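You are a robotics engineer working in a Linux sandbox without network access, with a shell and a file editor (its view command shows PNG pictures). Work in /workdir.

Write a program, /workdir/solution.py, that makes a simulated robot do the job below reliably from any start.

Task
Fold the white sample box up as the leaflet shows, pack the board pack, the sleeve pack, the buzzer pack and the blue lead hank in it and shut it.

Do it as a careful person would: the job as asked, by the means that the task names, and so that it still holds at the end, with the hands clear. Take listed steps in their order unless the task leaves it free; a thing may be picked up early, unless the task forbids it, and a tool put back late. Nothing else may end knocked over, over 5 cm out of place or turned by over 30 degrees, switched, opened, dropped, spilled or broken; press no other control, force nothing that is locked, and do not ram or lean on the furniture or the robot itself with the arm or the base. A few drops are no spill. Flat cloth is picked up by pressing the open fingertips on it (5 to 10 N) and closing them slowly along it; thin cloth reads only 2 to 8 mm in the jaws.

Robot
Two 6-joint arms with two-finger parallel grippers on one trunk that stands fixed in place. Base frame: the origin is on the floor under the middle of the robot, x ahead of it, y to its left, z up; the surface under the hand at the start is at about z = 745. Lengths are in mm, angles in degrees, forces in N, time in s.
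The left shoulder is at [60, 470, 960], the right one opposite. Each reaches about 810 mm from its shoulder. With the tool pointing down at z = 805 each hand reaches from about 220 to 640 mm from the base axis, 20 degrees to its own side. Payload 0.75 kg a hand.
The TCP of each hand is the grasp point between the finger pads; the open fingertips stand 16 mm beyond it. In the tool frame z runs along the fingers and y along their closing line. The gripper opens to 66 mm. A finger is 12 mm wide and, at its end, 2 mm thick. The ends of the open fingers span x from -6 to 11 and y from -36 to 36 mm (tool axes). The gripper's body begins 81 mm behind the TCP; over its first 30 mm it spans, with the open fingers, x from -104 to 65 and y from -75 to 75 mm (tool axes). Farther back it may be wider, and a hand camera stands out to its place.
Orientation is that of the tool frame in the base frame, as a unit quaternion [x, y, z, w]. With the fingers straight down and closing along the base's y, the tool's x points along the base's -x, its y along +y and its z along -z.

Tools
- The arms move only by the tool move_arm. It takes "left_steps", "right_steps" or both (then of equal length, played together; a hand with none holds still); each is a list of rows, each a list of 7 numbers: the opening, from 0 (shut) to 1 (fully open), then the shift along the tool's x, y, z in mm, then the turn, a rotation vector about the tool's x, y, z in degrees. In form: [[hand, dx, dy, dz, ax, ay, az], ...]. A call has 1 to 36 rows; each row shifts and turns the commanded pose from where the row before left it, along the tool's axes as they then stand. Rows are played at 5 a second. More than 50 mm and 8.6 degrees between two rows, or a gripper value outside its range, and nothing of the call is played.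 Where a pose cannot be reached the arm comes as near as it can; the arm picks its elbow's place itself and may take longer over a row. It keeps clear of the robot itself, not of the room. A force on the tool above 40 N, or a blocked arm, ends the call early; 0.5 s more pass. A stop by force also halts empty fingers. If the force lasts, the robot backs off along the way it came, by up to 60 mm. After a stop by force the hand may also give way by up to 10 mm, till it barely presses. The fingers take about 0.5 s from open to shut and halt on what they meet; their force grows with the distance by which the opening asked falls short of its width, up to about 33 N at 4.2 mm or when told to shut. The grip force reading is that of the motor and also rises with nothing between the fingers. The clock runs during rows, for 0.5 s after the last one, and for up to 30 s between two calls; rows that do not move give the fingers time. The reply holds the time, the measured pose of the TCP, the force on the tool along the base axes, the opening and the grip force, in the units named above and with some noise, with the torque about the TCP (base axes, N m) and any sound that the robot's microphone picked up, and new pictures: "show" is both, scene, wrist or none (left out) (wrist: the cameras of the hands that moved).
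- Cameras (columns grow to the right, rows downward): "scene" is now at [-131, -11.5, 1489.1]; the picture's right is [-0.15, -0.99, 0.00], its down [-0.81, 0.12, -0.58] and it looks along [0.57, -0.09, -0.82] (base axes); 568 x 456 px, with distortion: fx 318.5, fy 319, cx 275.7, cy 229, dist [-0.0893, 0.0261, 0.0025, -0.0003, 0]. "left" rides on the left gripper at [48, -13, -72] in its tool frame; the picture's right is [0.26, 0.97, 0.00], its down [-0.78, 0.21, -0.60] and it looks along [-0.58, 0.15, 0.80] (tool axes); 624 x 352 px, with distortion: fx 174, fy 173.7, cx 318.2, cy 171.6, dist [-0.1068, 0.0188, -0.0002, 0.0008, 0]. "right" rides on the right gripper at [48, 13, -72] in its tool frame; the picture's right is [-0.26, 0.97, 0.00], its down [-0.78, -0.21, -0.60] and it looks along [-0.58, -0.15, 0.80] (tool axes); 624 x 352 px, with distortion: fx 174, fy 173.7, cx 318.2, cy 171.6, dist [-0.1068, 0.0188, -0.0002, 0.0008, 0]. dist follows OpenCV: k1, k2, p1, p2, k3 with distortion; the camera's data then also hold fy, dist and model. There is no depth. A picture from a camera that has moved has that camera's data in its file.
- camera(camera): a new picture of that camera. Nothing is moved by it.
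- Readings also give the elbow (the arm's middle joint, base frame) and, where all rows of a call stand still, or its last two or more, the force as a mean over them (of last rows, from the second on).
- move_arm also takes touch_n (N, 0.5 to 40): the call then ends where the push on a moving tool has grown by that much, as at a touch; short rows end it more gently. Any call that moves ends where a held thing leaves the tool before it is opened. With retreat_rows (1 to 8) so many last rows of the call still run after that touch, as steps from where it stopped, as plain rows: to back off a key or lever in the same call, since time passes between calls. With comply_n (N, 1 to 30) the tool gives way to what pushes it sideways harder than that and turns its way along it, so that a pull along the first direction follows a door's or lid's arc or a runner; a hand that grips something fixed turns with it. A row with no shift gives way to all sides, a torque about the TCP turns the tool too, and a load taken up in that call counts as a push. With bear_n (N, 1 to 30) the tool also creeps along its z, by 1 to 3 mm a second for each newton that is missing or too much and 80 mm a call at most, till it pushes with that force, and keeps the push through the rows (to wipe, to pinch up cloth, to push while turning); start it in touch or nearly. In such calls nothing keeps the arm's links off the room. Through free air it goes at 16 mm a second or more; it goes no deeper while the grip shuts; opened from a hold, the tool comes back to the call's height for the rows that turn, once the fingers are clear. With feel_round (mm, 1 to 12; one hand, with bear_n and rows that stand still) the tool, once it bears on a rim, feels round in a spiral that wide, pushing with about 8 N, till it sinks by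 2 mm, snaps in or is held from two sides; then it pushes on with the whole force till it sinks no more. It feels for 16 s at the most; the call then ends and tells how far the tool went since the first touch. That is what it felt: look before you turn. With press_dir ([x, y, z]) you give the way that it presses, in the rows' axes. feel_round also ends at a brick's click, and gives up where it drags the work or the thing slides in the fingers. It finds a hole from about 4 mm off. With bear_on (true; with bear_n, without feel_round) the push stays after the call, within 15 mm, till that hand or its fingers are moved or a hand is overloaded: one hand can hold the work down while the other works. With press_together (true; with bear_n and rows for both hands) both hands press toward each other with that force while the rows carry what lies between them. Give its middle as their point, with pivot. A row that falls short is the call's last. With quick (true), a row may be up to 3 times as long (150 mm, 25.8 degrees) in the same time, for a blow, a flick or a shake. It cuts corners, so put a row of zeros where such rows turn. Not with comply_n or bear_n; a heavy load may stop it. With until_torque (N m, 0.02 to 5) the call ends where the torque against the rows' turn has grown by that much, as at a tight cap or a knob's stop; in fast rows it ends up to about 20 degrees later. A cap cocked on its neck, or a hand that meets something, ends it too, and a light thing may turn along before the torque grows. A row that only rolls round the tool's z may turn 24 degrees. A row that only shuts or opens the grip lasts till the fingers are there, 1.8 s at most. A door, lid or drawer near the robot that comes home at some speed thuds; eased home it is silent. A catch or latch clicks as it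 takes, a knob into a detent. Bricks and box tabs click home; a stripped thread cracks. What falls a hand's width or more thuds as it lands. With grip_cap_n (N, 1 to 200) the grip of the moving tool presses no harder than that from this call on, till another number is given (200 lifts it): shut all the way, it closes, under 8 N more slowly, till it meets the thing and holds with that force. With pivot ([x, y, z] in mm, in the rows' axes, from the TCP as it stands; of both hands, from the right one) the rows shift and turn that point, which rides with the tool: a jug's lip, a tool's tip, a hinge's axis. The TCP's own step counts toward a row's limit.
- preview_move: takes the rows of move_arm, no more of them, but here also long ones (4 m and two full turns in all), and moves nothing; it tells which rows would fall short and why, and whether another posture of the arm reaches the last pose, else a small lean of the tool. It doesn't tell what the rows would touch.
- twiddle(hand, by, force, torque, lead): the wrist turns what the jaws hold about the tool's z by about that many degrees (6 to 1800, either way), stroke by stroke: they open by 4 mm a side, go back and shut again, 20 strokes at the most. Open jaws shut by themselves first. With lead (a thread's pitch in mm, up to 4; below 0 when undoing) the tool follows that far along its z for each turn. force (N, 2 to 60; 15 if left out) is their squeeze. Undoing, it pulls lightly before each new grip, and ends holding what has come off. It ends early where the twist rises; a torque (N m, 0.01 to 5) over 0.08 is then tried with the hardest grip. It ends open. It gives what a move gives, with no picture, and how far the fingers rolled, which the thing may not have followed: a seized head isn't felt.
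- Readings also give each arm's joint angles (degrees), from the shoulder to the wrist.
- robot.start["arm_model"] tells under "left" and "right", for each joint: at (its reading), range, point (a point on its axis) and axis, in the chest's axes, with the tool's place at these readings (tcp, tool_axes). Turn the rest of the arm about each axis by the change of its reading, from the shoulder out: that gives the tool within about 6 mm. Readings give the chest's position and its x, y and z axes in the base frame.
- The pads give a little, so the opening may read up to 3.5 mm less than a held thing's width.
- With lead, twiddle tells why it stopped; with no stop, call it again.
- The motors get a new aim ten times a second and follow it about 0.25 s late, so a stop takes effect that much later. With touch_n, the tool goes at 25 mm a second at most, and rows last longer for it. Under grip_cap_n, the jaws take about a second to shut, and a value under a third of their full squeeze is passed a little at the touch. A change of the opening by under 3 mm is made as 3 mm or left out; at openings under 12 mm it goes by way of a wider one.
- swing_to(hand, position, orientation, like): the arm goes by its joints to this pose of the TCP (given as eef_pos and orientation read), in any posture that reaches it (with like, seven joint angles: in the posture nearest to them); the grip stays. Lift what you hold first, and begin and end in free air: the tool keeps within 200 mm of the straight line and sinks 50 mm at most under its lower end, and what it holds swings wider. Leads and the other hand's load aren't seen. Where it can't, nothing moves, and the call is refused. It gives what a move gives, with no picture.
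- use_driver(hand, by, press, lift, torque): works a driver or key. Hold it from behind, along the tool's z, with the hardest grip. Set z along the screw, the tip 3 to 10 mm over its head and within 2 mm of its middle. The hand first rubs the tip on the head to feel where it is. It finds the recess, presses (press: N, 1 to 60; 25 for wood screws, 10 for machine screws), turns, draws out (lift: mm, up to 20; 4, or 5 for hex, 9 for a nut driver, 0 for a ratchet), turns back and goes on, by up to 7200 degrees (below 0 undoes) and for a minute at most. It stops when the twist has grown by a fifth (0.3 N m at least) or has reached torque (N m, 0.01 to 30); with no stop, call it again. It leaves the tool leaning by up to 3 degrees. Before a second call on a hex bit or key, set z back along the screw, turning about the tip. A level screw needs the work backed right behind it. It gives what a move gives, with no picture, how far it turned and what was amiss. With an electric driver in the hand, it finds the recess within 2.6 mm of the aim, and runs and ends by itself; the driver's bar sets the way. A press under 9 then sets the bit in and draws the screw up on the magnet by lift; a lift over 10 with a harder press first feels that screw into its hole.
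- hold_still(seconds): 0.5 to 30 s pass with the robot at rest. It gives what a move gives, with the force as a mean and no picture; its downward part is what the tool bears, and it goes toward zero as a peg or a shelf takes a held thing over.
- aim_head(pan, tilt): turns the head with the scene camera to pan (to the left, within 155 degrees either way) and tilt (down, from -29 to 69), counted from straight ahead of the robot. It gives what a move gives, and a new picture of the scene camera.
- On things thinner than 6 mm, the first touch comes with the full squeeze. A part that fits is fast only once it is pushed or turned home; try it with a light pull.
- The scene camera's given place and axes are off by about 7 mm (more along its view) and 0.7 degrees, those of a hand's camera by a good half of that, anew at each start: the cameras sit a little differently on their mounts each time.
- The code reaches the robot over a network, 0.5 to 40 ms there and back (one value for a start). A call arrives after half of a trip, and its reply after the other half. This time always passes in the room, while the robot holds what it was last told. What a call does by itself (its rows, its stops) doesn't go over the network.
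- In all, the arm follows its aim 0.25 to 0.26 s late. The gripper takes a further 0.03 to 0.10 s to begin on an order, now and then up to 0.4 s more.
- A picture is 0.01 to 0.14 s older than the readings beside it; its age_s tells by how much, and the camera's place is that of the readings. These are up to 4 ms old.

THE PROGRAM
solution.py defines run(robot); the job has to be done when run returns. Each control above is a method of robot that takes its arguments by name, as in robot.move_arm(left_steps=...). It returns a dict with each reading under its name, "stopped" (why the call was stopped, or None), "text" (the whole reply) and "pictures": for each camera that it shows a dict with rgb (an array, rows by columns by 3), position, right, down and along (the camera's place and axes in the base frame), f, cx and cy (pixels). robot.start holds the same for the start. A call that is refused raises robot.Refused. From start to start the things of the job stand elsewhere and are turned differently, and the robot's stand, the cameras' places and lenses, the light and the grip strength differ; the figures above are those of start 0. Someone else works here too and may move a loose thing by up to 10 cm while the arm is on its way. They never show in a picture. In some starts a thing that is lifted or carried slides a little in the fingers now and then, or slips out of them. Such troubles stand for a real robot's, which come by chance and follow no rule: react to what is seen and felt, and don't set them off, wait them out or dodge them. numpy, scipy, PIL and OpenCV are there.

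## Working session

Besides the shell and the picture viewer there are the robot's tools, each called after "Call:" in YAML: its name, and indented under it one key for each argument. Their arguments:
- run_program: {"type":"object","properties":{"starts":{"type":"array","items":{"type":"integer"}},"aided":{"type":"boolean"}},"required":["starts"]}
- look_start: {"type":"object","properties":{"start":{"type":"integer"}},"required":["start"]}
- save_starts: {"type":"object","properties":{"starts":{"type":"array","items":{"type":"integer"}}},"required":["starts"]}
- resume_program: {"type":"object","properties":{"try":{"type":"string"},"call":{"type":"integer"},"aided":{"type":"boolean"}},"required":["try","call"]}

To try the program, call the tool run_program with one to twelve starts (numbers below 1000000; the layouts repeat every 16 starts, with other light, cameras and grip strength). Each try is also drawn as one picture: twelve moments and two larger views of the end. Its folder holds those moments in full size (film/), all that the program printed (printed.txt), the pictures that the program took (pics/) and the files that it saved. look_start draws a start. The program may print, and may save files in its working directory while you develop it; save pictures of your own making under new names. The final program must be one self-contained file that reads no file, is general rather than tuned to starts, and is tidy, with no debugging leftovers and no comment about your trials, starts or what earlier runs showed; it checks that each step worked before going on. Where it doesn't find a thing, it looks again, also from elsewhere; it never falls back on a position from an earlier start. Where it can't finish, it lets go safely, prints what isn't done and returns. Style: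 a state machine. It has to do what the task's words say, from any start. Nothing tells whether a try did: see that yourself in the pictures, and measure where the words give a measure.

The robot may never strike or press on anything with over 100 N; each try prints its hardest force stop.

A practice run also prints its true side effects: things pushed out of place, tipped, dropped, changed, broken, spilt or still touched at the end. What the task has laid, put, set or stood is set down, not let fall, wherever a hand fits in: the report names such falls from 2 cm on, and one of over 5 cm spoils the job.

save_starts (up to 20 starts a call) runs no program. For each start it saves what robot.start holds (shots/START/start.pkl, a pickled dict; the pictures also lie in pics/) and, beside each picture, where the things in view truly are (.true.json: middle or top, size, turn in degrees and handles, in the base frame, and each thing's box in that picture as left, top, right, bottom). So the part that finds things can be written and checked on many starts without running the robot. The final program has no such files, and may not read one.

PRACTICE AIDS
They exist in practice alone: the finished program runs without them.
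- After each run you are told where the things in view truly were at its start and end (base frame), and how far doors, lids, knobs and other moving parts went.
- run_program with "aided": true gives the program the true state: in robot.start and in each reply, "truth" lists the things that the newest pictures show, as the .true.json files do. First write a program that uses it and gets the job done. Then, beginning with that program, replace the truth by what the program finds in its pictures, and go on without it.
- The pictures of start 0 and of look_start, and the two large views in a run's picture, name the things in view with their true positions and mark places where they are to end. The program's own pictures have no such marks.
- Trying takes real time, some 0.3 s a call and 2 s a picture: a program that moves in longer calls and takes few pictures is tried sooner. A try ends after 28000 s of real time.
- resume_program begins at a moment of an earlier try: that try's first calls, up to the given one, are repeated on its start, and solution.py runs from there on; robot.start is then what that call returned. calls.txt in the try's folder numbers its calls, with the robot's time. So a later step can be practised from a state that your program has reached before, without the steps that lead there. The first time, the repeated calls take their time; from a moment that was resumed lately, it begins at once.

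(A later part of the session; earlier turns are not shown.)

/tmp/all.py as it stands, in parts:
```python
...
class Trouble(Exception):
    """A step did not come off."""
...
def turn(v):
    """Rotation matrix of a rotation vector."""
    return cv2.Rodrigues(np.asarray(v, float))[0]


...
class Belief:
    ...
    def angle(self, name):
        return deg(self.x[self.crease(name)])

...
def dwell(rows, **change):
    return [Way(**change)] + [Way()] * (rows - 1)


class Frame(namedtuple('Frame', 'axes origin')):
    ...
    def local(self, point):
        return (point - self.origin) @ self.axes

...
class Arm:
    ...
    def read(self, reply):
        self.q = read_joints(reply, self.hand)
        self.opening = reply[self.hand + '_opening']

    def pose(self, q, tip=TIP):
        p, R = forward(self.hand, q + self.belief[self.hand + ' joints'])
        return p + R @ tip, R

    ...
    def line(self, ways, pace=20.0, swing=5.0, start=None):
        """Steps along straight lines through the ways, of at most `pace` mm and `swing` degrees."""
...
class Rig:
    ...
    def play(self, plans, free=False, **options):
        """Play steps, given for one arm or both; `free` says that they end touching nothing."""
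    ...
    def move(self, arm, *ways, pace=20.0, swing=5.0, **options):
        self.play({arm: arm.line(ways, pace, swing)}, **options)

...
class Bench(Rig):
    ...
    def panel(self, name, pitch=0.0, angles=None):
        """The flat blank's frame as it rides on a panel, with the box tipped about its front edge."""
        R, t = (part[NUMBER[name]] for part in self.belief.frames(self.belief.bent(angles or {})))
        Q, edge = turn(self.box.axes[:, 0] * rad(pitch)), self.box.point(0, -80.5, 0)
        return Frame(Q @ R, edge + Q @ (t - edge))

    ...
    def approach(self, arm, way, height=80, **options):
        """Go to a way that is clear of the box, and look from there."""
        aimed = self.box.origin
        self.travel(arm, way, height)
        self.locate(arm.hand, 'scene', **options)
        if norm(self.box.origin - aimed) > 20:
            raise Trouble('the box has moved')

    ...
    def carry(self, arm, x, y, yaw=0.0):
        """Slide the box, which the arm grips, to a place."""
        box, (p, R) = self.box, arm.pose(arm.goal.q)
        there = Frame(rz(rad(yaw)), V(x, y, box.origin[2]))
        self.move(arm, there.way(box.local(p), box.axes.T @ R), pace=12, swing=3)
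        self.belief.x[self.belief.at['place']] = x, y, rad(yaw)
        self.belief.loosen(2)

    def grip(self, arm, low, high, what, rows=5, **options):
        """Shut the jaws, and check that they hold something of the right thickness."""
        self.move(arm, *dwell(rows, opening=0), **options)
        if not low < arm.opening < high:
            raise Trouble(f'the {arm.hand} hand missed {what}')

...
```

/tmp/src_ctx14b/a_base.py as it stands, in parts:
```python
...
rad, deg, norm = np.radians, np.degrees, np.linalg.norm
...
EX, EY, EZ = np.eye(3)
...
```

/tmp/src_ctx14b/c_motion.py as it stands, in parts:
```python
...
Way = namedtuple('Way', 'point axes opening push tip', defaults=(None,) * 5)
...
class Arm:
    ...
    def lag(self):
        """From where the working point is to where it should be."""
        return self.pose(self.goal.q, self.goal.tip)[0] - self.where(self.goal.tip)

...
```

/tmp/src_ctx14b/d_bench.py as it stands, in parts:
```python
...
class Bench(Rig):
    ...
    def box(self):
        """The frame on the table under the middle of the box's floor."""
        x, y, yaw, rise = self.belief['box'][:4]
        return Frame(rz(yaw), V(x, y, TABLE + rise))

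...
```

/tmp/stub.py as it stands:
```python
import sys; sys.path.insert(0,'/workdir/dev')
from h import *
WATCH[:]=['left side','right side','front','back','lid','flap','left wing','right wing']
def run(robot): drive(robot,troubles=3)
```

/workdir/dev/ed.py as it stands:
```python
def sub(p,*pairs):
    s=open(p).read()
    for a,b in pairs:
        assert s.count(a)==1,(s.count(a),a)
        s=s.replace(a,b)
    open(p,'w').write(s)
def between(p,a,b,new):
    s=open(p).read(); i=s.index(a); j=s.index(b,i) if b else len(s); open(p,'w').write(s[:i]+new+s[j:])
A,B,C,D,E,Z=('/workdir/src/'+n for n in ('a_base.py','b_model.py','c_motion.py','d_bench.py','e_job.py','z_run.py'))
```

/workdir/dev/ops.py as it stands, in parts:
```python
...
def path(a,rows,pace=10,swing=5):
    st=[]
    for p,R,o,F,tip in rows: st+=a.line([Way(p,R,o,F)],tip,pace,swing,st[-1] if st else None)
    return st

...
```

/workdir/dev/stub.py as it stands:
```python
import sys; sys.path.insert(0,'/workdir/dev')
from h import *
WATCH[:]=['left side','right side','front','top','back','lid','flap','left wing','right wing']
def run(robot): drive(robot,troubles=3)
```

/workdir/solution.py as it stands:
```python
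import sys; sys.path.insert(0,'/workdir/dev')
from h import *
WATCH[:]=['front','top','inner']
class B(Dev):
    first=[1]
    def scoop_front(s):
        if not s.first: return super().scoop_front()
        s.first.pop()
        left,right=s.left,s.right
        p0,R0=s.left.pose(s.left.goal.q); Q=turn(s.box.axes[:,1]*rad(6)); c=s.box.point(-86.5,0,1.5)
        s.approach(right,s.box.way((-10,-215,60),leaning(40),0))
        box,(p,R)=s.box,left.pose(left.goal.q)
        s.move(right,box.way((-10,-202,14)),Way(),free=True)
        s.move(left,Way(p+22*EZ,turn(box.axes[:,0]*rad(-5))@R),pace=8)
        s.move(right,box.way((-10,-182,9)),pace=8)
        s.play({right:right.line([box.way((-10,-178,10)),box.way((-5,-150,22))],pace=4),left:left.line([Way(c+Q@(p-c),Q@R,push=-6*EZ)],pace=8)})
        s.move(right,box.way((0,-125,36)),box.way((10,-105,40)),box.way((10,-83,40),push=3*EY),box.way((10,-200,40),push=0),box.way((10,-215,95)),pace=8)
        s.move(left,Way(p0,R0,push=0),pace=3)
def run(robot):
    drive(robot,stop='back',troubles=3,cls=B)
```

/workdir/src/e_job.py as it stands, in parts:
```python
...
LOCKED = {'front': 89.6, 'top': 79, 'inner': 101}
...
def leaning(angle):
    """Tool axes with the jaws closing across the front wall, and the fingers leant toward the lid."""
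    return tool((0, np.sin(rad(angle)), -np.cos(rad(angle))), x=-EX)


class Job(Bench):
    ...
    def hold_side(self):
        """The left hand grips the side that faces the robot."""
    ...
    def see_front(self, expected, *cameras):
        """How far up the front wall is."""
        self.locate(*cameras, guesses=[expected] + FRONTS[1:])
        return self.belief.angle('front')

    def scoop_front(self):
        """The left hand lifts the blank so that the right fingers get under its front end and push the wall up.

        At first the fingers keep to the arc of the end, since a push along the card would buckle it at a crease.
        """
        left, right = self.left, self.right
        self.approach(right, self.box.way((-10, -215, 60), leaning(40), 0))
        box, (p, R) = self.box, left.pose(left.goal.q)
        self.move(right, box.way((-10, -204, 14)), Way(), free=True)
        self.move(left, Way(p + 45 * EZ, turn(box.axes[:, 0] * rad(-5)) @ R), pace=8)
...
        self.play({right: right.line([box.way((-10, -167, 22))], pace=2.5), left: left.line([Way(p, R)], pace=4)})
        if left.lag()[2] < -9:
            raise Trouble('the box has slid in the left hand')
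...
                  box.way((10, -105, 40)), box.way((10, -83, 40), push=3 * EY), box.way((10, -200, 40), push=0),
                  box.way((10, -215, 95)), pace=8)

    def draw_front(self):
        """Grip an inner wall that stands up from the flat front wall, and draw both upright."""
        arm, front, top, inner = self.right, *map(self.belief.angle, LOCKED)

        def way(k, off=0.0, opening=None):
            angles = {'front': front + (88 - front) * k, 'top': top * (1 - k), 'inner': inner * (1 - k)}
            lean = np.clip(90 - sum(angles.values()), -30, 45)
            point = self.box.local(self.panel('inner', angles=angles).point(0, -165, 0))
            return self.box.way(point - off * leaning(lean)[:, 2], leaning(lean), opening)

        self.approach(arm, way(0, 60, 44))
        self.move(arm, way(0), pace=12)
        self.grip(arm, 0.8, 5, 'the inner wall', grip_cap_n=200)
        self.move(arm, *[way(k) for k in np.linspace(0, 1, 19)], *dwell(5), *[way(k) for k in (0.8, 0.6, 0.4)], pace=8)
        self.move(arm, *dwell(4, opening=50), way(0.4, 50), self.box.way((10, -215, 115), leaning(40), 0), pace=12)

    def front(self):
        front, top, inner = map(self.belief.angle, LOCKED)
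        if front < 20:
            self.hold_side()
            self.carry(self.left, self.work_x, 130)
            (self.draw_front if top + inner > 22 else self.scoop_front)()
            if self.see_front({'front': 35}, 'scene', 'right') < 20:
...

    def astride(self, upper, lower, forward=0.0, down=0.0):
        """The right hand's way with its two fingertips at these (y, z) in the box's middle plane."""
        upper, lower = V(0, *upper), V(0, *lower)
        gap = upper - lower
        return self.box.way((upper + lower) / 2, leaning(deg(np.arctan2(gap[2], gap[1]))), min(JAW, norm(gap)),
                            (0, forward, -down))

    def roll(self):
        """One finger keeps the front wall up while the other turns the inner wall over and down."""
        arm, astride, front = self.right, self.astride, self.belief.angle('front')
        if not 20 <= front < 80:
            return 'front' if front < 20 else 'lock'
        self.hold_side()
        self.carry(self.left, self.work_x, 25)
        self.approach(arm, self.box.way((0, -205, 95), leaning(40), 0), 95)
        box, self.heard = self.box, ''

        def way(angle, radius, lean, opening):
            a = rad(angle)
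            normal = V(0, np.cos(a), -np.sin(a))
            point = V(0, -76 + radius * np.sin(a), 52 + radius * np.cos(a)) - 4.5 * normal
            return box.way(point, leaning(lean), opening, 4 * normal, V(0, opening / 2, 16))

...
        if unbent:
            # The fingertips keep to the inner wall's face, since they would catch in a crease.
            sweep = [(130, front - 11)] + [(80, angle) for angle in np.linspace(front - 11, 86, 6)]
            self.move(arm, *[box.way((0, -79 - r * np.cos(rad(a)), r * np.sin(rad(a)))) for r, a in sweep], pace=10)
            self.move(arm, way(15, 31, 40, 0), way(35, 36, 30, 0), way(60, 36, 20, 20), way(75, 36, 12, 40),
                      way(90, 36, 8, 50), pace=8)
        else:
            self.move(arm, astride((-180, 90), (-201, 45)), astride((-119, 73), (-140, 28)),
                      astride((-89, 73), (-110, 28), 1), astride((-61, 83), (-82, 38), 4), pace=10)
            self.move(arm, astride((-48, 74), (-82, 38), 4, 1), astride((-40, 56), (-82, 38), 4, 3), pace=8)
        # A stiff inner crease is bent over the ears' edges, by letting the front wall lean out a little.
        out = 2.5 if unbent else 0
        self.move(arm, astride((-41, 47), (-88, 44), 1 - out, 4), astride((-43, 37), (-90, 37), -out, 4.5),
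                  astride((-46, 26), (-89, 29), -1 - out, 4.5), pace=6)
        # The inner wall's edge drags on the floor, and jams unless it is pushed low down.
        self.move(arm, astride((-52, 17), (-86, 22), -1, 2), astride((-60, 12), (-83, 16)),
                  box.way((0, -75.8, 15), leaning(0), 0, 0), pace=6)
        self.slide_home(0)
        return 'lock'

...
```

```bash
cd /workdir && grep -v "peek\|hold_side\|carry\|park\|let_go\|slide_home" $(ls -d runs/*/ | tail -1)log.txt | tr -s ' ' | cut -c1-150
```

```text
[169] front:1493 r [ -9.1 -213.3 60.4] lag [-0.9 -1.7 -0.4] o 0.0 F 5 
[170] front:1493 SEE right (109, 12) [381.4 129.7 0.2] err [ 3.3 -0.3 -0.5] lfe=87/84
[171] front:1493 r [ -9.4 -203. 14.5] lag [-0.6 1. -0.5] o 0.0 F 14 
[172] front:1493 l [-89. 28.1 48.8] lag [-0.8 0.5 -0.8] o 1.8 F 15 
[173] front:1493 r [ -10.5 -182.1 8.3] lag [0.5 0.1 0.7] o 0.0 F 14 
[174] front:1493 r [ 0.4 -156.4 20.1] lag [-5.4 6.4 1.9] o 0.0 F 21 fw=11 top=21 in=14
[174] front:1493 l [-87.7 34. 25.6] lag [ 0.4 -5.4 0.3] o 2.3 F 19 fw=11 top=21 in=14
[175] front:1493 r [ 10.8 -214.4 95.7] lag [-0.8 -0.6 -0.7] o 0.0 F 17 fw=1 top=60 in=1
[176] front:1493 l [-89.7 29.1 26.2] lag [-0.1 -0.4 -0.2] o 1.8 F 14 fw=1 top=60 in=1
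[177] front:1494 SEE scene (254, 4) [379.6 129.7 0.4] err [ 1. -1.4 -0.5] fw=5/1 top=43/60 in=14/1 lfe=87/84
TROUBLE in front call 177: the front wall does not come up [1495]
[187] step:1833 SEE scene (303, 3) [378.1 129.1 0.3] err [-0.3 -2.4 -0.7] fw=4/1 top=44/60 in=15/1 lfe=87/84
== front: call 188 t=487
[196] draw_front:1482 r [ 0.1 -173.8 87.4] lag [-0.1 -0.9 0.9] o 43.9 F 17 fw=1 top=60 in=1
[197] draw_front:1482 SEE right (144, 5) [380.5 128.7 0.3] err [ 1.9 -3.2 -0.1] fw=4/1 top=44/60 in=16/1 rbe=87/86 lbe=87/86
[198] draw_front:1483 r [ -1.4 -147.8 34.1] lag [1.4 0.4 0.8] o 43.9 F 15 fw=1 top=60 in=1
[199] draw_front:1484 r [ -1.1 -146. 34.4] lag [ 1.1 -1.4 0.5] o 1.8 F 16 fw=1 top=60 in=1
TROUBLE in front call 199: the right arm does not reach [381. 47. 832.] [1493, 1485, 828, 751]
[209] step:1833 SEE scene (316, 6) [378.7 129.7 0. ] err [ 0. -2.3 -0.6] fw=3/1 top=44/60 in=16/1 rbe=87/86 lbe=87/86
== front: call 210 t=522
[218] draw_front:1482 r [ -2. -175.3 86.6] lag [2. 0.3 0.5] o 43.7 F 16 fw=1 top=60 in=1
[219] draw_front:1482 SEE right (150, 5) [380.3 129.1 0.4] err [ 1.4 -3.9 -0.3] fw=4/1 top=43/60 in=16/1 rbe=87/86 lbe=87/86
[220] draw_front:1483 r [ -1.2 -149.5 32.5] lag [1.2 1.9 1.3] o 43.7 F 16 fw=1 top=60 in=1
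[221] draw_front:1484 r [ -0.4 -146.5 33.1] lag [ 0.4 -1.1 0.8] o 1.8 F 11 top=60 in=2
TROUBLE in front call 221: the right arm does not reach [381. 47. 832.] [1493, 1485, 828, 751]
[231] step:1833 SEE scene (317, 5) [378. 129.8 0.2] err [-0.1 -2.9 -0.3] fw=3/0 top=44/60 in=16/1 rbe=87/86 lbe=87/86
== front: call 232 t=557
[240] draw_front:1482 r [ -2.3 -177.1 84.2] lag [2.3 1.6 2.7] o 43.9 F 15 top=60 in=1
[241] draw_front:1482 SEE right (159, 3) [380.2 128.6 0.2] err [ 1.8 -3.4 -0.3] fw=2/0 top=42/60 in=18/1 rbe=87/86 lbe=87/86
[242] draw_front:1483 r [ 0.2 -148.2 32.7] lag [-0.2 0.4 0.9] o 43.9 F 18 top=60 in=1
[243] draw_front:1484 r [ 0.4 -147. 33. ] lag [-0.4 -0.8 0.7] o 1.8 F 10 top=61 in=1
TROUBLE in front call 243: the right arm does not reach [380. 47. 832.] [1493, 1485, 828, 751]
[253] step:1833 SEE scene (309, 4) [379. 128.9 -0.1] err [ 0.3 -2.1 -0.7] fw=3/0 top=42/60 in=17/1 rbe=87/86 lbe=87/86
== front: call 254 t=591
```

```bash
cd /workdir && python3 - <<'E'
import sys; sys.path.insert(0,'dev')
from ed import *
s=open(E).read()
a=s.index('    def scoop_front(self):'); b=s.index('    def astride(self')
s=s[:a]+'''    def scoop_front(self):
        """The left hand lifts the blank so that the right fingers get under its front end and push the wall up.

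        The card buckles at a crease if it is pushed along its length, or if an ear rests on the wall. So the fingers
        begin on the arc of the card's end, and the left hand leans its side outward meanwhile.
        """
        left, right = self.left, self.right
        self.carry(left, self.work_x, 130)
        self.approach(right, self.box.way((-10, -215, 60), leaning(40), 0))
        box, (p, R) = self.box, left.pose(left.goal.q)
        self.move(right, box.way((-10, -204, 14)), Way(), free=True)
        self.move(left, Way(p + 45 * EZ, turn(box.axes @ rad([-5, -3, 0])) @ R), pace=8)
        self.move(right, box.way((-10, -174, 9)), pace=8)
        self.play({right: right.line([box.way((-10, -167, 22))], pace=2.5),
                   left: left.line([Way(p, turn(box.axes @ rad([0, -3, 0])) @ R)], pace=4)})
        if left.lag()[2] < -9:
            raise Trouble('the box has slid in the left hand')
        self.move(right, box.way((-10, -157, 36)), box.way((-5, -140, 42)), box.way((0, -122, 42)),
                  box.way((10, -105, 40)), box.way((10, -83, 40), push=3 * EY), box.way((10, -200, 40), push=0),
                  box.way((10, -215, 95)), pace=8)
        self.move(left, Way(p, R))

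    def draw_front(self):
        """Grip an inner wall that stands up from the flat front wall, and draw both upright."""
        arm, front, top, inner = self.right, *map(self.belief.angle, LOCKED)

        def way(k, off=0.0, opening=None):
            angles = {'front': front + (88 - front) * k, 'top': top * (1 - k), 'inner': inner * (1 - k)}
            axes = leaning(np.clip(90 - sum(angles.values()), -20, 45))
            point = self.box.local(self.panel('inner', angles=angles).point(0, -165, 0))
            return self.box.way(point - off * axes[:, 2], axes, opening)

        self.carry(self.left, self.work_x, 60)
        self.approach(arm, way(0, 60, 44))
        self.move(arm, way(0), pace=12)
        self.grip(arm, 0.8, 5, 'the inner wall', grip_cap_n=200)
        self.move(arm, *[way(k) for k in np.linspace(0, 1, 19)], *dwell(5), way(0.8), way(0.6), way(0.4), pace=8)
        self.move(arm, *dwell(4, opening=50), way(0.4, 55), pace=12)

    def front(self):
        front, top, inner = map(self.belief.angle, LOCKED)
        if front < 20:
            self.hold_side()
            (self.draw_front if top + inner > 40 else self.scoop_front)()
            if self.see_front({'front': 35}, 'scene', 'right') < 20:
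                raise Trouble('the front wall does not come up')
        return 'roll'

'''+s[b:]
open(E,'w').write(s)
E
cp dev/stub.py solution.py; sed -i "s/^WATCH.*/WATCH[:]=['front','top','inner']/; s/troubles=3/stop='back',troubles=3/" solution.py; cp solution.py dev/stub_to_back.py
```

```text
(no output)
```

Call:
resume_program:
  try: "106_start710014"
  call: 188
  aided: true

```text
start 710014: the program ran to its end; ended at 591 s after 57 calls; force stops 0; side effects: kit box left side is still touched; picture: runs/107_start710014/film.png
truly, at the start (base frame, mm): white sample box middle [408.0, 213.0, 746.0], turned 19.0 degrees; board pack middle [346.0, -65.0, 755.0], turned 40.0 degrees; white sample box inside top [407.0, 214.0, 748.0], turned 19.0 degrees; sleeve pack middle [315.0, -219.0, 754.0], turned 60.0 degrees; buzzer pack middle [470.0, -30.0, 754.0], turned -132.0 degrees; blue lead hank middle [409.0, -230.0, 755.0], turned -105.0 degrees; white sample box left front ear middle [336.0, 77.0, 746.0], turned to -0.0 degrees (shut 90.0, open 0.0); white sample box left side middle [301.0, 176.0, 746.0], turned to -0.0 degrees (shut 90.0, open 0.0); white sample box front wall middle [441.0, 113.0, 746.0], turned to -0.0 degrees (shut 90.0, open 0.0); white sample box wall top middle [451.0, 86.0, 746.0], turned to -0.0 degrees (shut 90.0, open 0.0); white sample box inner wall middle [460.0, 59.0, 746.0], turned to -0.0 degrees (shut 90.0, open 0.0); white sample box left back ear middle [268.0, 275.0, 746.0], turned to 0.0 degrees (shut 90.0, open 0.0); white sample box back wall middle [374.0, 312.0, 746.0], turned to -0.0 degrees (shut 90.0, open 0.0); white sample box right front ear middle [548.0, 149.0, 746.0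], turned to -0.0 degrees (shut 90.0, open 0.0); white sample box right side middle [514.0, 249.0, 746.0], turned to -0.0 degrees (shut 90.0, open 0.0); white sample box left lid wing middle [244.0, 376.0, 746.0], turned to 0.0 degrees (shut 90.0, open 0.0)
truly, at the end (base frame, mm): white sample box middle [380.0, 24.0, 746.0], turned 0.0 degrees; board pack middle [345.0, -311.0, 755.0], turned 1.0 degrees; white sample box inside top [380.0, 26.0, 748.0], turned 0.0 degrees; sleeve pack middle [315.0, -219.0, 754.0], turned 60.0 degrees; buzzer pack middle [437.0, -320.0, 754.0], turned -180.0 degrees; blue lead hank middle [409.0, -230.0, 755.0], turned -105.0 degrees; white sample box left side middle [293.0, 24.0, 772.0], turned to 89.3 degrees (shut 90.0, open 0.0); white sample box left back ear middle [322.0, 102.0, 772.0], turned to 86.1 degrees (shut 90.0, open 0.0); white sample box wall top middle [381.0, -52.0, 798.0], turned to 80.5 degrees (shut 90.0, open 0.0); white sample box inner wall middle [381.0, -48.0, 773.0], turned to 98.6 degrees (shut 90.0, open 0.0); white sample box front wall middle [381.0, -55.0, 772.0], turned to 89.5 degrees (shut 90.0, open 0.0); white sample box left front ear middle [323.0, -52.0, 772.0], turned to 89.6 degrees (shut 90.0, open 0.0); white sample box back wall middle [380.0, 129.0, 747.0], turned to 0.0 degrees (shut 90.0, open 0.0); white sample box right side middle [467.0, 25.0, 772.0], turned to 90.0 degrees (shut 90.0, open 0.0); white sample box right back ear middle [438.0, 102.0, 772.0], turned to 86.4 degrees (shut 90.0, open 0.0); white sample box left lid wing middle [278.0, 231.0, 747.0], turned to 1.0 degrees (shut 90.0, open 0.0)
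truly, parts that move: white sample box left front ear turns from 90 (shut) to 0 (open) degrees: -0 at the start, -0 to 90 on the way, 89.6 at the end; white sample box left side turns from 90 (shut) to 0 (open) degrees: -0 at the start, -0 to 91.9 on the way, 89.3 at the end; white sample box front wall turns from 90 (shut) to 0 (open) degrees: -0 at the start, -0.1 to 90.5 on the way, 89.5 at the end; white sample box wall top turns from 90 (shut) to 0 (open) degrees: -0 at the start, -0 to 97.9 on the way, 80.5 at the end; white sample box inner wall turns from 90 (shut) to 0 (open) degrees: -0 at the start, -1.6 to 108.7 on the way, 98.6 at the end; white sample box left back ear turns from 90 (shut) to 0 (open) degrees: 0 at the start, 0 to 86.3 on the way, 86.1 at the end; white sample box back wall turns from 90 (shut) to 0 (open) degrees: -0 at the start, -0.4 to 1.2 on the way, 0 at the end; white sample box right front ear turns from 90 (shut) to 0 (open) degrees: -0 at the start, -0 to 90 on the way, 88.5 at the end
TROUBLE in roll call 213: the inner wall does not stay down [1543, 1556]
ended at back t 591 calls 245 real 69
```

```bash
cd /workdir && grep -v "peek\|hold_side\|carry\|park\|let_go\|slide_home" $(ls -d runs/*/ | tail -1)log.txt | tr -s ' ' | cut -c1-150
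```

```text
[196] draw_front:1487 r [ -1.6 -173.3 87.3] lag [ 1.6 -1.4 1. ] o 43.9 F 15 fw=1 top=60 in=1
[197] draw_front:1487 SEE right (152, 3) [381.9 58. 0. ] err [ 1.2 -3.3 -0.3] fw=4/1 top=43/60 in=16/1 rbe=87/86 lbe=87/86
[198] draw_front:1488 r [ -1.5 -147.5 34.7] lag [1.5 0.1 0.2] o 43.9 F 14 fw=1 top=60 in=1
[199] draw_front:1489 r [ -0.8 -146.1 34.5] lag [ 0.8 -1.3 0.4] o 1.8 F 11 fw=1 top=60 in=2
[200] draw_front:1490 r [ 0.6 -131.1 65. ] lag [-0.6 0.3 0.5] o 1.8 F 19 fw=34 top=41 in=-2
[201] draw_front:1491 r [ 0.2 -148. 116.8] lag [-0.2 1. 1.3] o 50.0 F 10 fw=34 top=43 in=-2
[202] front:1498 SEE scene (233, 9) [381.2 58.3 0.5] err [ 0. -2.3 -0.4] fw=33/34 top=36/43 in=8/-2 rbe=87/86 lbe=87/86
== roll: call 203 t=517
[205] roll:1516 r [ 0.6 -205. 94.7] lag [-0.6 -0. 0.3] o 0.0 F 14 fw=34 top=43 in=-2
[206] roll:1516 SEE right (106, 13) [380.1 26.4 -0.3] err [ 2. -2.6 -0.3] fw=33/34 top=36/43 in=8/-2 rbe=87/86 lbe=87/86
[207] roll:1533 r [ -3.9 -68.3 63.7] lag [ 3.9 -3.2 -3.2] o 49.5 F 9 fw=90 top=59 in=2
[208] roll:1535 r [ -5.5 -57.1 46. ] lag [ 5.5 -3.9 1. ] o 45.7 F 20 fw=90 top=86 in=3
[209] roll:1538 r [ -2.9 -68.1 27.5] lag [2.9 0.6 0. ] o 42.8 F 22 fw=89 top=98 in=40
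[210] roll:1541 r [ 1.6 -72.9 24.6] lag [-1.6 -2.9 -9.6] o 13.7 F 18 fw=89 top=76 in=94
TROUBLE in roll call 213: the inner wall does not stay down [1543, 1556]
[223] step:1837 SEE scene (277, 8) [377.7 24.7 -0.7] err [-0.3 -2.3 -0.7] fw=49/50 top=48/58 in=63/52 rbe=87/86 lbe=87/86 lfe=85/87
== roll: call 224 t=553
[231] roll:1516 r [ -1.3 -205.8 94.6] lag [1.3 0.8 0.4] o 0.0 F 13 fw=50 top=58 in=52
[232] roll:1516 SEE right (144, 4) [380.7 22.2 -0.2] err [ 1.3 -3.8 -0.4] fw=44/50 top=51/58 in=62/52 rfe=88/88 lfe=86/87
[233] roll:1533 r [ -4.7 -67.3 65.8] lag [ 4.7 -4.2 -5.3] o 50.0 F 11 fw=90 top=58 in=52
[234] roll:1535 r [ -6.1 -58. 45.7] lag [ 6.1 -3. 1.3] o 46.3 F 20 fw=88 top=58 in=52
[235] roll:1538 r [ -3.6 -70.2 23.7] lag [3.6 2.7 3.8] o 43.0 F 22 fw=87 top=66 in=82
[236] roll:1541 r [ 2.1 -75.1 19.2] lag [-2.1 -0.7 -4.2] o 8.3 F 24 fw=90 top=71 in=109
 HEARD 241 click, click
== lock: call 244 t=590
== back: call 245 t=591
```

```bash
cd /workdir && python3 - <<'E'
import sys; sys.path.insert(0,'dev')
from ed import *
sub(E,('''        unbent = self.belief.angle('top') + self.belief.angle('inner') < 30
        if unbent:
''','''        if top + inner < 30:
'''),
("out = 2.5 if unbent else 0","out = 2.5 if inner < 30 else 0"),
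("        box, self.heard = self.box, ''\n","        box, top, inner, self.heard = self.box, self.belief.angle('top'), self.belief.angle('inner'), ''\n"))
E
sed -n '/    def roll/,/return .lock.$/p' src/e_job.py | head -40
```

```text
    def roll(self):
        """One finger keeps the front wall up while the other turns the inner wall over and down."""
        arm, astride, front = self.right, self.astride, self.belief.angle('front')
        if not 20 <= front < 80:
            return 'front' if front < 20 else 'lock'
        self.hold_side()
        self.carry(self.left, self.work_x, 25)
        self.approach(arm, self.box.way((0, -205, 95), leaning(40), 0), 95)
        box, top, inner, self.heard = self.box, self.belief.angle('top'), self.belief.angle('inner'), ''

        def way(angle, radius, lean, opening):
            a = rad(angle)
            normal = V(0, np.cos(a), -np.sin(a))
            point = V(0, -76 + radius * np.sin(a), 52 + radius * np.cos(a)) - 4.5 * normal
            return box.way(point, leaning(lean), opening, 4 * normal, V(0, opening / 2, 16))

        if top + inner < 30:
            # The fingertips keep to the inner wall's face, since they would catch in a crease.
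            sweep = [(130, front - 11)] + [(80, angle) for angle in np.linspace(front - 11, 86, 6)]
            self.move(arm, *[box.way((0, -79 - r * np.cos(rad(a)), r * np.sin(rad(a)))) for r, a in sweep], pace=10)
            self.move(arm, way(15, 31, 40, 0), way(35, 36, 30, 0), way(60, 36, 20, 20), way(75, 36, 12, 40),
                      way(90, 36, 8, 50), pace=8)
        else:
            self.move(arm, astride((-180, 90), (-201, 45)), astride((-119, 73), (-140, 28)),
                      astride((-89, 73), (-110, 28), 1), astride((-61, 83), (-82, 38), 4), pace=10)
            self.move(arm, astride((-48, 74), (-82, 38), 4, 1), astride((-40, 56), (-82, 38), 4, 3), pace=8)
        # A stiff inner crease is bent over the ears' edges, by letting the front wall lean out a little.
        out = 2.5 if inner < 30 else 0
        self.move(arm, astride((-41, 47), (-88, 44), 1 - out, 4), astride((-43, 37), (-90, 37), -out, 4.5),
                  astride((-46, 26), (-89, 29), -1 - out, 4.5), pace=6)
        # The inner wall's edge drags on the floor, and jams unless it is pushed low down.
        self.move(arm, astride((-52, 17), (-86, 22), -1, 2), astride((-60, 12), (-83, 16)),
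                  box.way((0, -75.8, 15), leaning(0), 0, 0), pace=6)
        self.slide_home(0)
        return 'lock'
```

Call:
resume_program:
  try: "107_start710014"
  call: 203
  aided: true

```text
start 710014: the program ran to its end; ended at 549 s after 18 calls; force stops 0; side effects: kit box left side is still touched; picture: runs/108_start710014/film.png
truly, at the start (base frame, mm): white sample box middle [408.0, 213.0, 746.0], turned 19.0 degrees; board pack middle [346.0, -65.0, 755.0], turned 40.0 degrees; white sample box inside top [407.0, 214.0, 748.0], turned 19.0 degrees; sleeve pack middle [315.0, -219.0, 754.0], turned 60.0 degrees; buzzer pack middle [470.0, -30.0, 754.0], turned -132.0 degrees; blue lead hank middle [409.0, -230.0, 755.0], turned -105.0 degrees; white sample box left front ear middle [336.0, 77.0, 746.0], turned to -0.0 degrees (shut 90.0, open 0.0); white sample box left side middle [301.0, 176.0, 746.0], turned to -0.0 degrees (shut 90.0, open 0.0); white sample box front wall middle [441.0, 113.0, 746.0], turned to -0.0 degrees (shut 90.0, open 0.0); white sample box wall top middle [451.0, 86.0, 746.0], turned to -0.0 degrees (shut 90.0, open 0.0); white sample box inner wall middle [460.0, 59.0, 746.0], turned to -0.0 degrees (shut 90.0, open 0.0); white sample box left back ear middle [268.0, 275.0, 746.0], turned to 0.0 degrees (shut 90.0, open 0.0); white sample box back wall middle [374.0, 312.0, 746.0], turned to -0.0 degrees (shut 90.0, open 0.0); white sample box right front ear middle [548.0, 149.0, 746.0], turned to -0.0 degrees (shut 90.0, open 0.0); white sample box right side middle [514.0, 249.0, 746.0], turned to -0.0 degrees (shut 90.0, open 0.0); white sample box left lid wing middle [244.0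, 376.0, 746.0], turned to 0.0 degrees (shut 90.0, open 0.0)
truly, at the end (base frame, mm): white sample box middle [379.0, 28.0, 746.0], turned 1.0 degrees; board pack middle [345.0, -311.0, 755.0], turned 1.0 degrees; white sample box inside top [379.0, 30.0, 748.0], turned 1.0 degrees; sleeve pack middle [315.0, -219.0, 754.0], turned 60.0 degrees; buzzer pack middle [437.0, -320.0, 754.0], turned -180.0 degrees; blue lead hank middle [409.0, -230.0, 755.0], turned -105.0 degrees; white sample box left side middle [293.0, 27.0, 772.0], turned to 89.8 degrees (shut 90.0, open 0.0); white sample box left back ear middle [320.0, 105.0, 772.0], turned to 86.2 degrees (shut 90.0, open 0.0); white sample box wall top middle [380.0, -48.0, 798.0], turned to 80.8 degrees (shut 90.0, open 0.0); white sample box inner wall middle [380.0, -44.0, 773.0], turned to 98.3 degrees (shut 90.0, open 0.0); white sample box front wall middle [380.0, -51.0, 772.0], turned to 89.5 degrees (shut 90.0, open 0.0); white sample box right front ear middle [437.0, -47.0, 772.0], turned to 89.6 degrees (shut 90.0, open 0.0); white sample box left front ear middle [323.0, -48.0, 772.0], turned to 89.6 degrees (shut 90.0, open 0.0); white sample box back wall middle [378.0, 133.0, 747.0], turned to 0.1 degrees (shut 90.0, open 0.0); white sample box right side middle [466.0, 29.0, 772.0], turned to 90.0 degrees (shut 90.0, open 0.0); white sample box right back ear middle [437.0, 107.0, 772.0], turned to 86.4 degrees (shut 90.0, open 0.0)
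truly, parts that move: white sample box left front ear turns from 90 (shut) to 0 (open) degrees: -0 at the start, -0 to 90 on the way, 89.6 at the end; white sample box left side turns from 90 (shut) to 0 (open) degrees: -0 at the start, -0 to 90 on the way, 89.8 at the end; white sample box front wall turns from 90 (shut) to 0 (open) degrees: -0 at the start, -0 to 90.5 on the way, 89.5 at the end; white sample box wall top turns from 90 (shut) to 0 (open) degrees: -0 at the start, -0 to 97.1 on the way, 80.8 at the end; white sample box inner wall turns from 90 (shut) to 0 (open) degrees: -0 at the start, -1.6 to 109.4 on the way, 98.3 at the end; white sample box left back ear turns from 90 (shut) to 0 (open) degrees: 0 at the start, 0 to 86.2 on the way, 86.2 at the end; white sample box back wall turns from 90 (shut) to 0 (open) degrees: -0 at the start, -0.4 to 0.2 on the way, 0.1 at the end; white sample box right front ear turns from 90 (shut) to 0 (open) degrees: -0 at the start, -0 to 90.2 on the way, 89.6 at the end
ended at back t 549 calls 221 real 25
```

```bash
cd /workdir && grep -v "peek\|hold_side\|carry\|park\|let_go\|slide_home" $(ls -d runs/*/ | tail -1)log.txt | tr -s ' ' | cut -c1-150
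```

```text
[205] roll:1516 r [ 0.7 -205.4 95.3] lag [-0.7 0.4 -0.3] o 0.0 F 15 fw=34 top=43 in=-2
[206] roll:1516 SEE right (96, 14) [380. 26.6 -0.2] err [ 1.9 -2.4 -0.2] fw=33/34 top=36/43 in=8/-2 rbe=87/86 lbe=87/86
[207] roll:1532 r [ -3.9 -67.8 65.9] lag [ 3.9 -3.7 -5.4] o 49.5 F 11 fw=90 top=58 in=2
[208] roll:1534 r [ -5.6 -56.8 45.8] lag [ 5.6 -4.2 1.2] o 45.7 F 21 fw=90 top=86 in=3
[209] roll:1537 r [ -0.7 -73.3 25.9] lag [0.7 5.8 1.6] o 43.4 F 21 fw=88 top=97 in=48
[210] roll:1540 r [ 3. -74.1 24.1] lag [-3. -1.7 -9.1] o 11.2 F 17 fw=90 top=69 in=105
 HEARD 217 click, click
== lock: call 220 t=548
== back: call 221 t=549
```

```bash
cd /workdir && cat solution.py
```

```text
import sys; sys.path.insert(0,'/workdir/dev')
from h import *
WATCH[:]=['front','top','inner']
def run(robot): drive(robot,stop='back',troubles=3)
```

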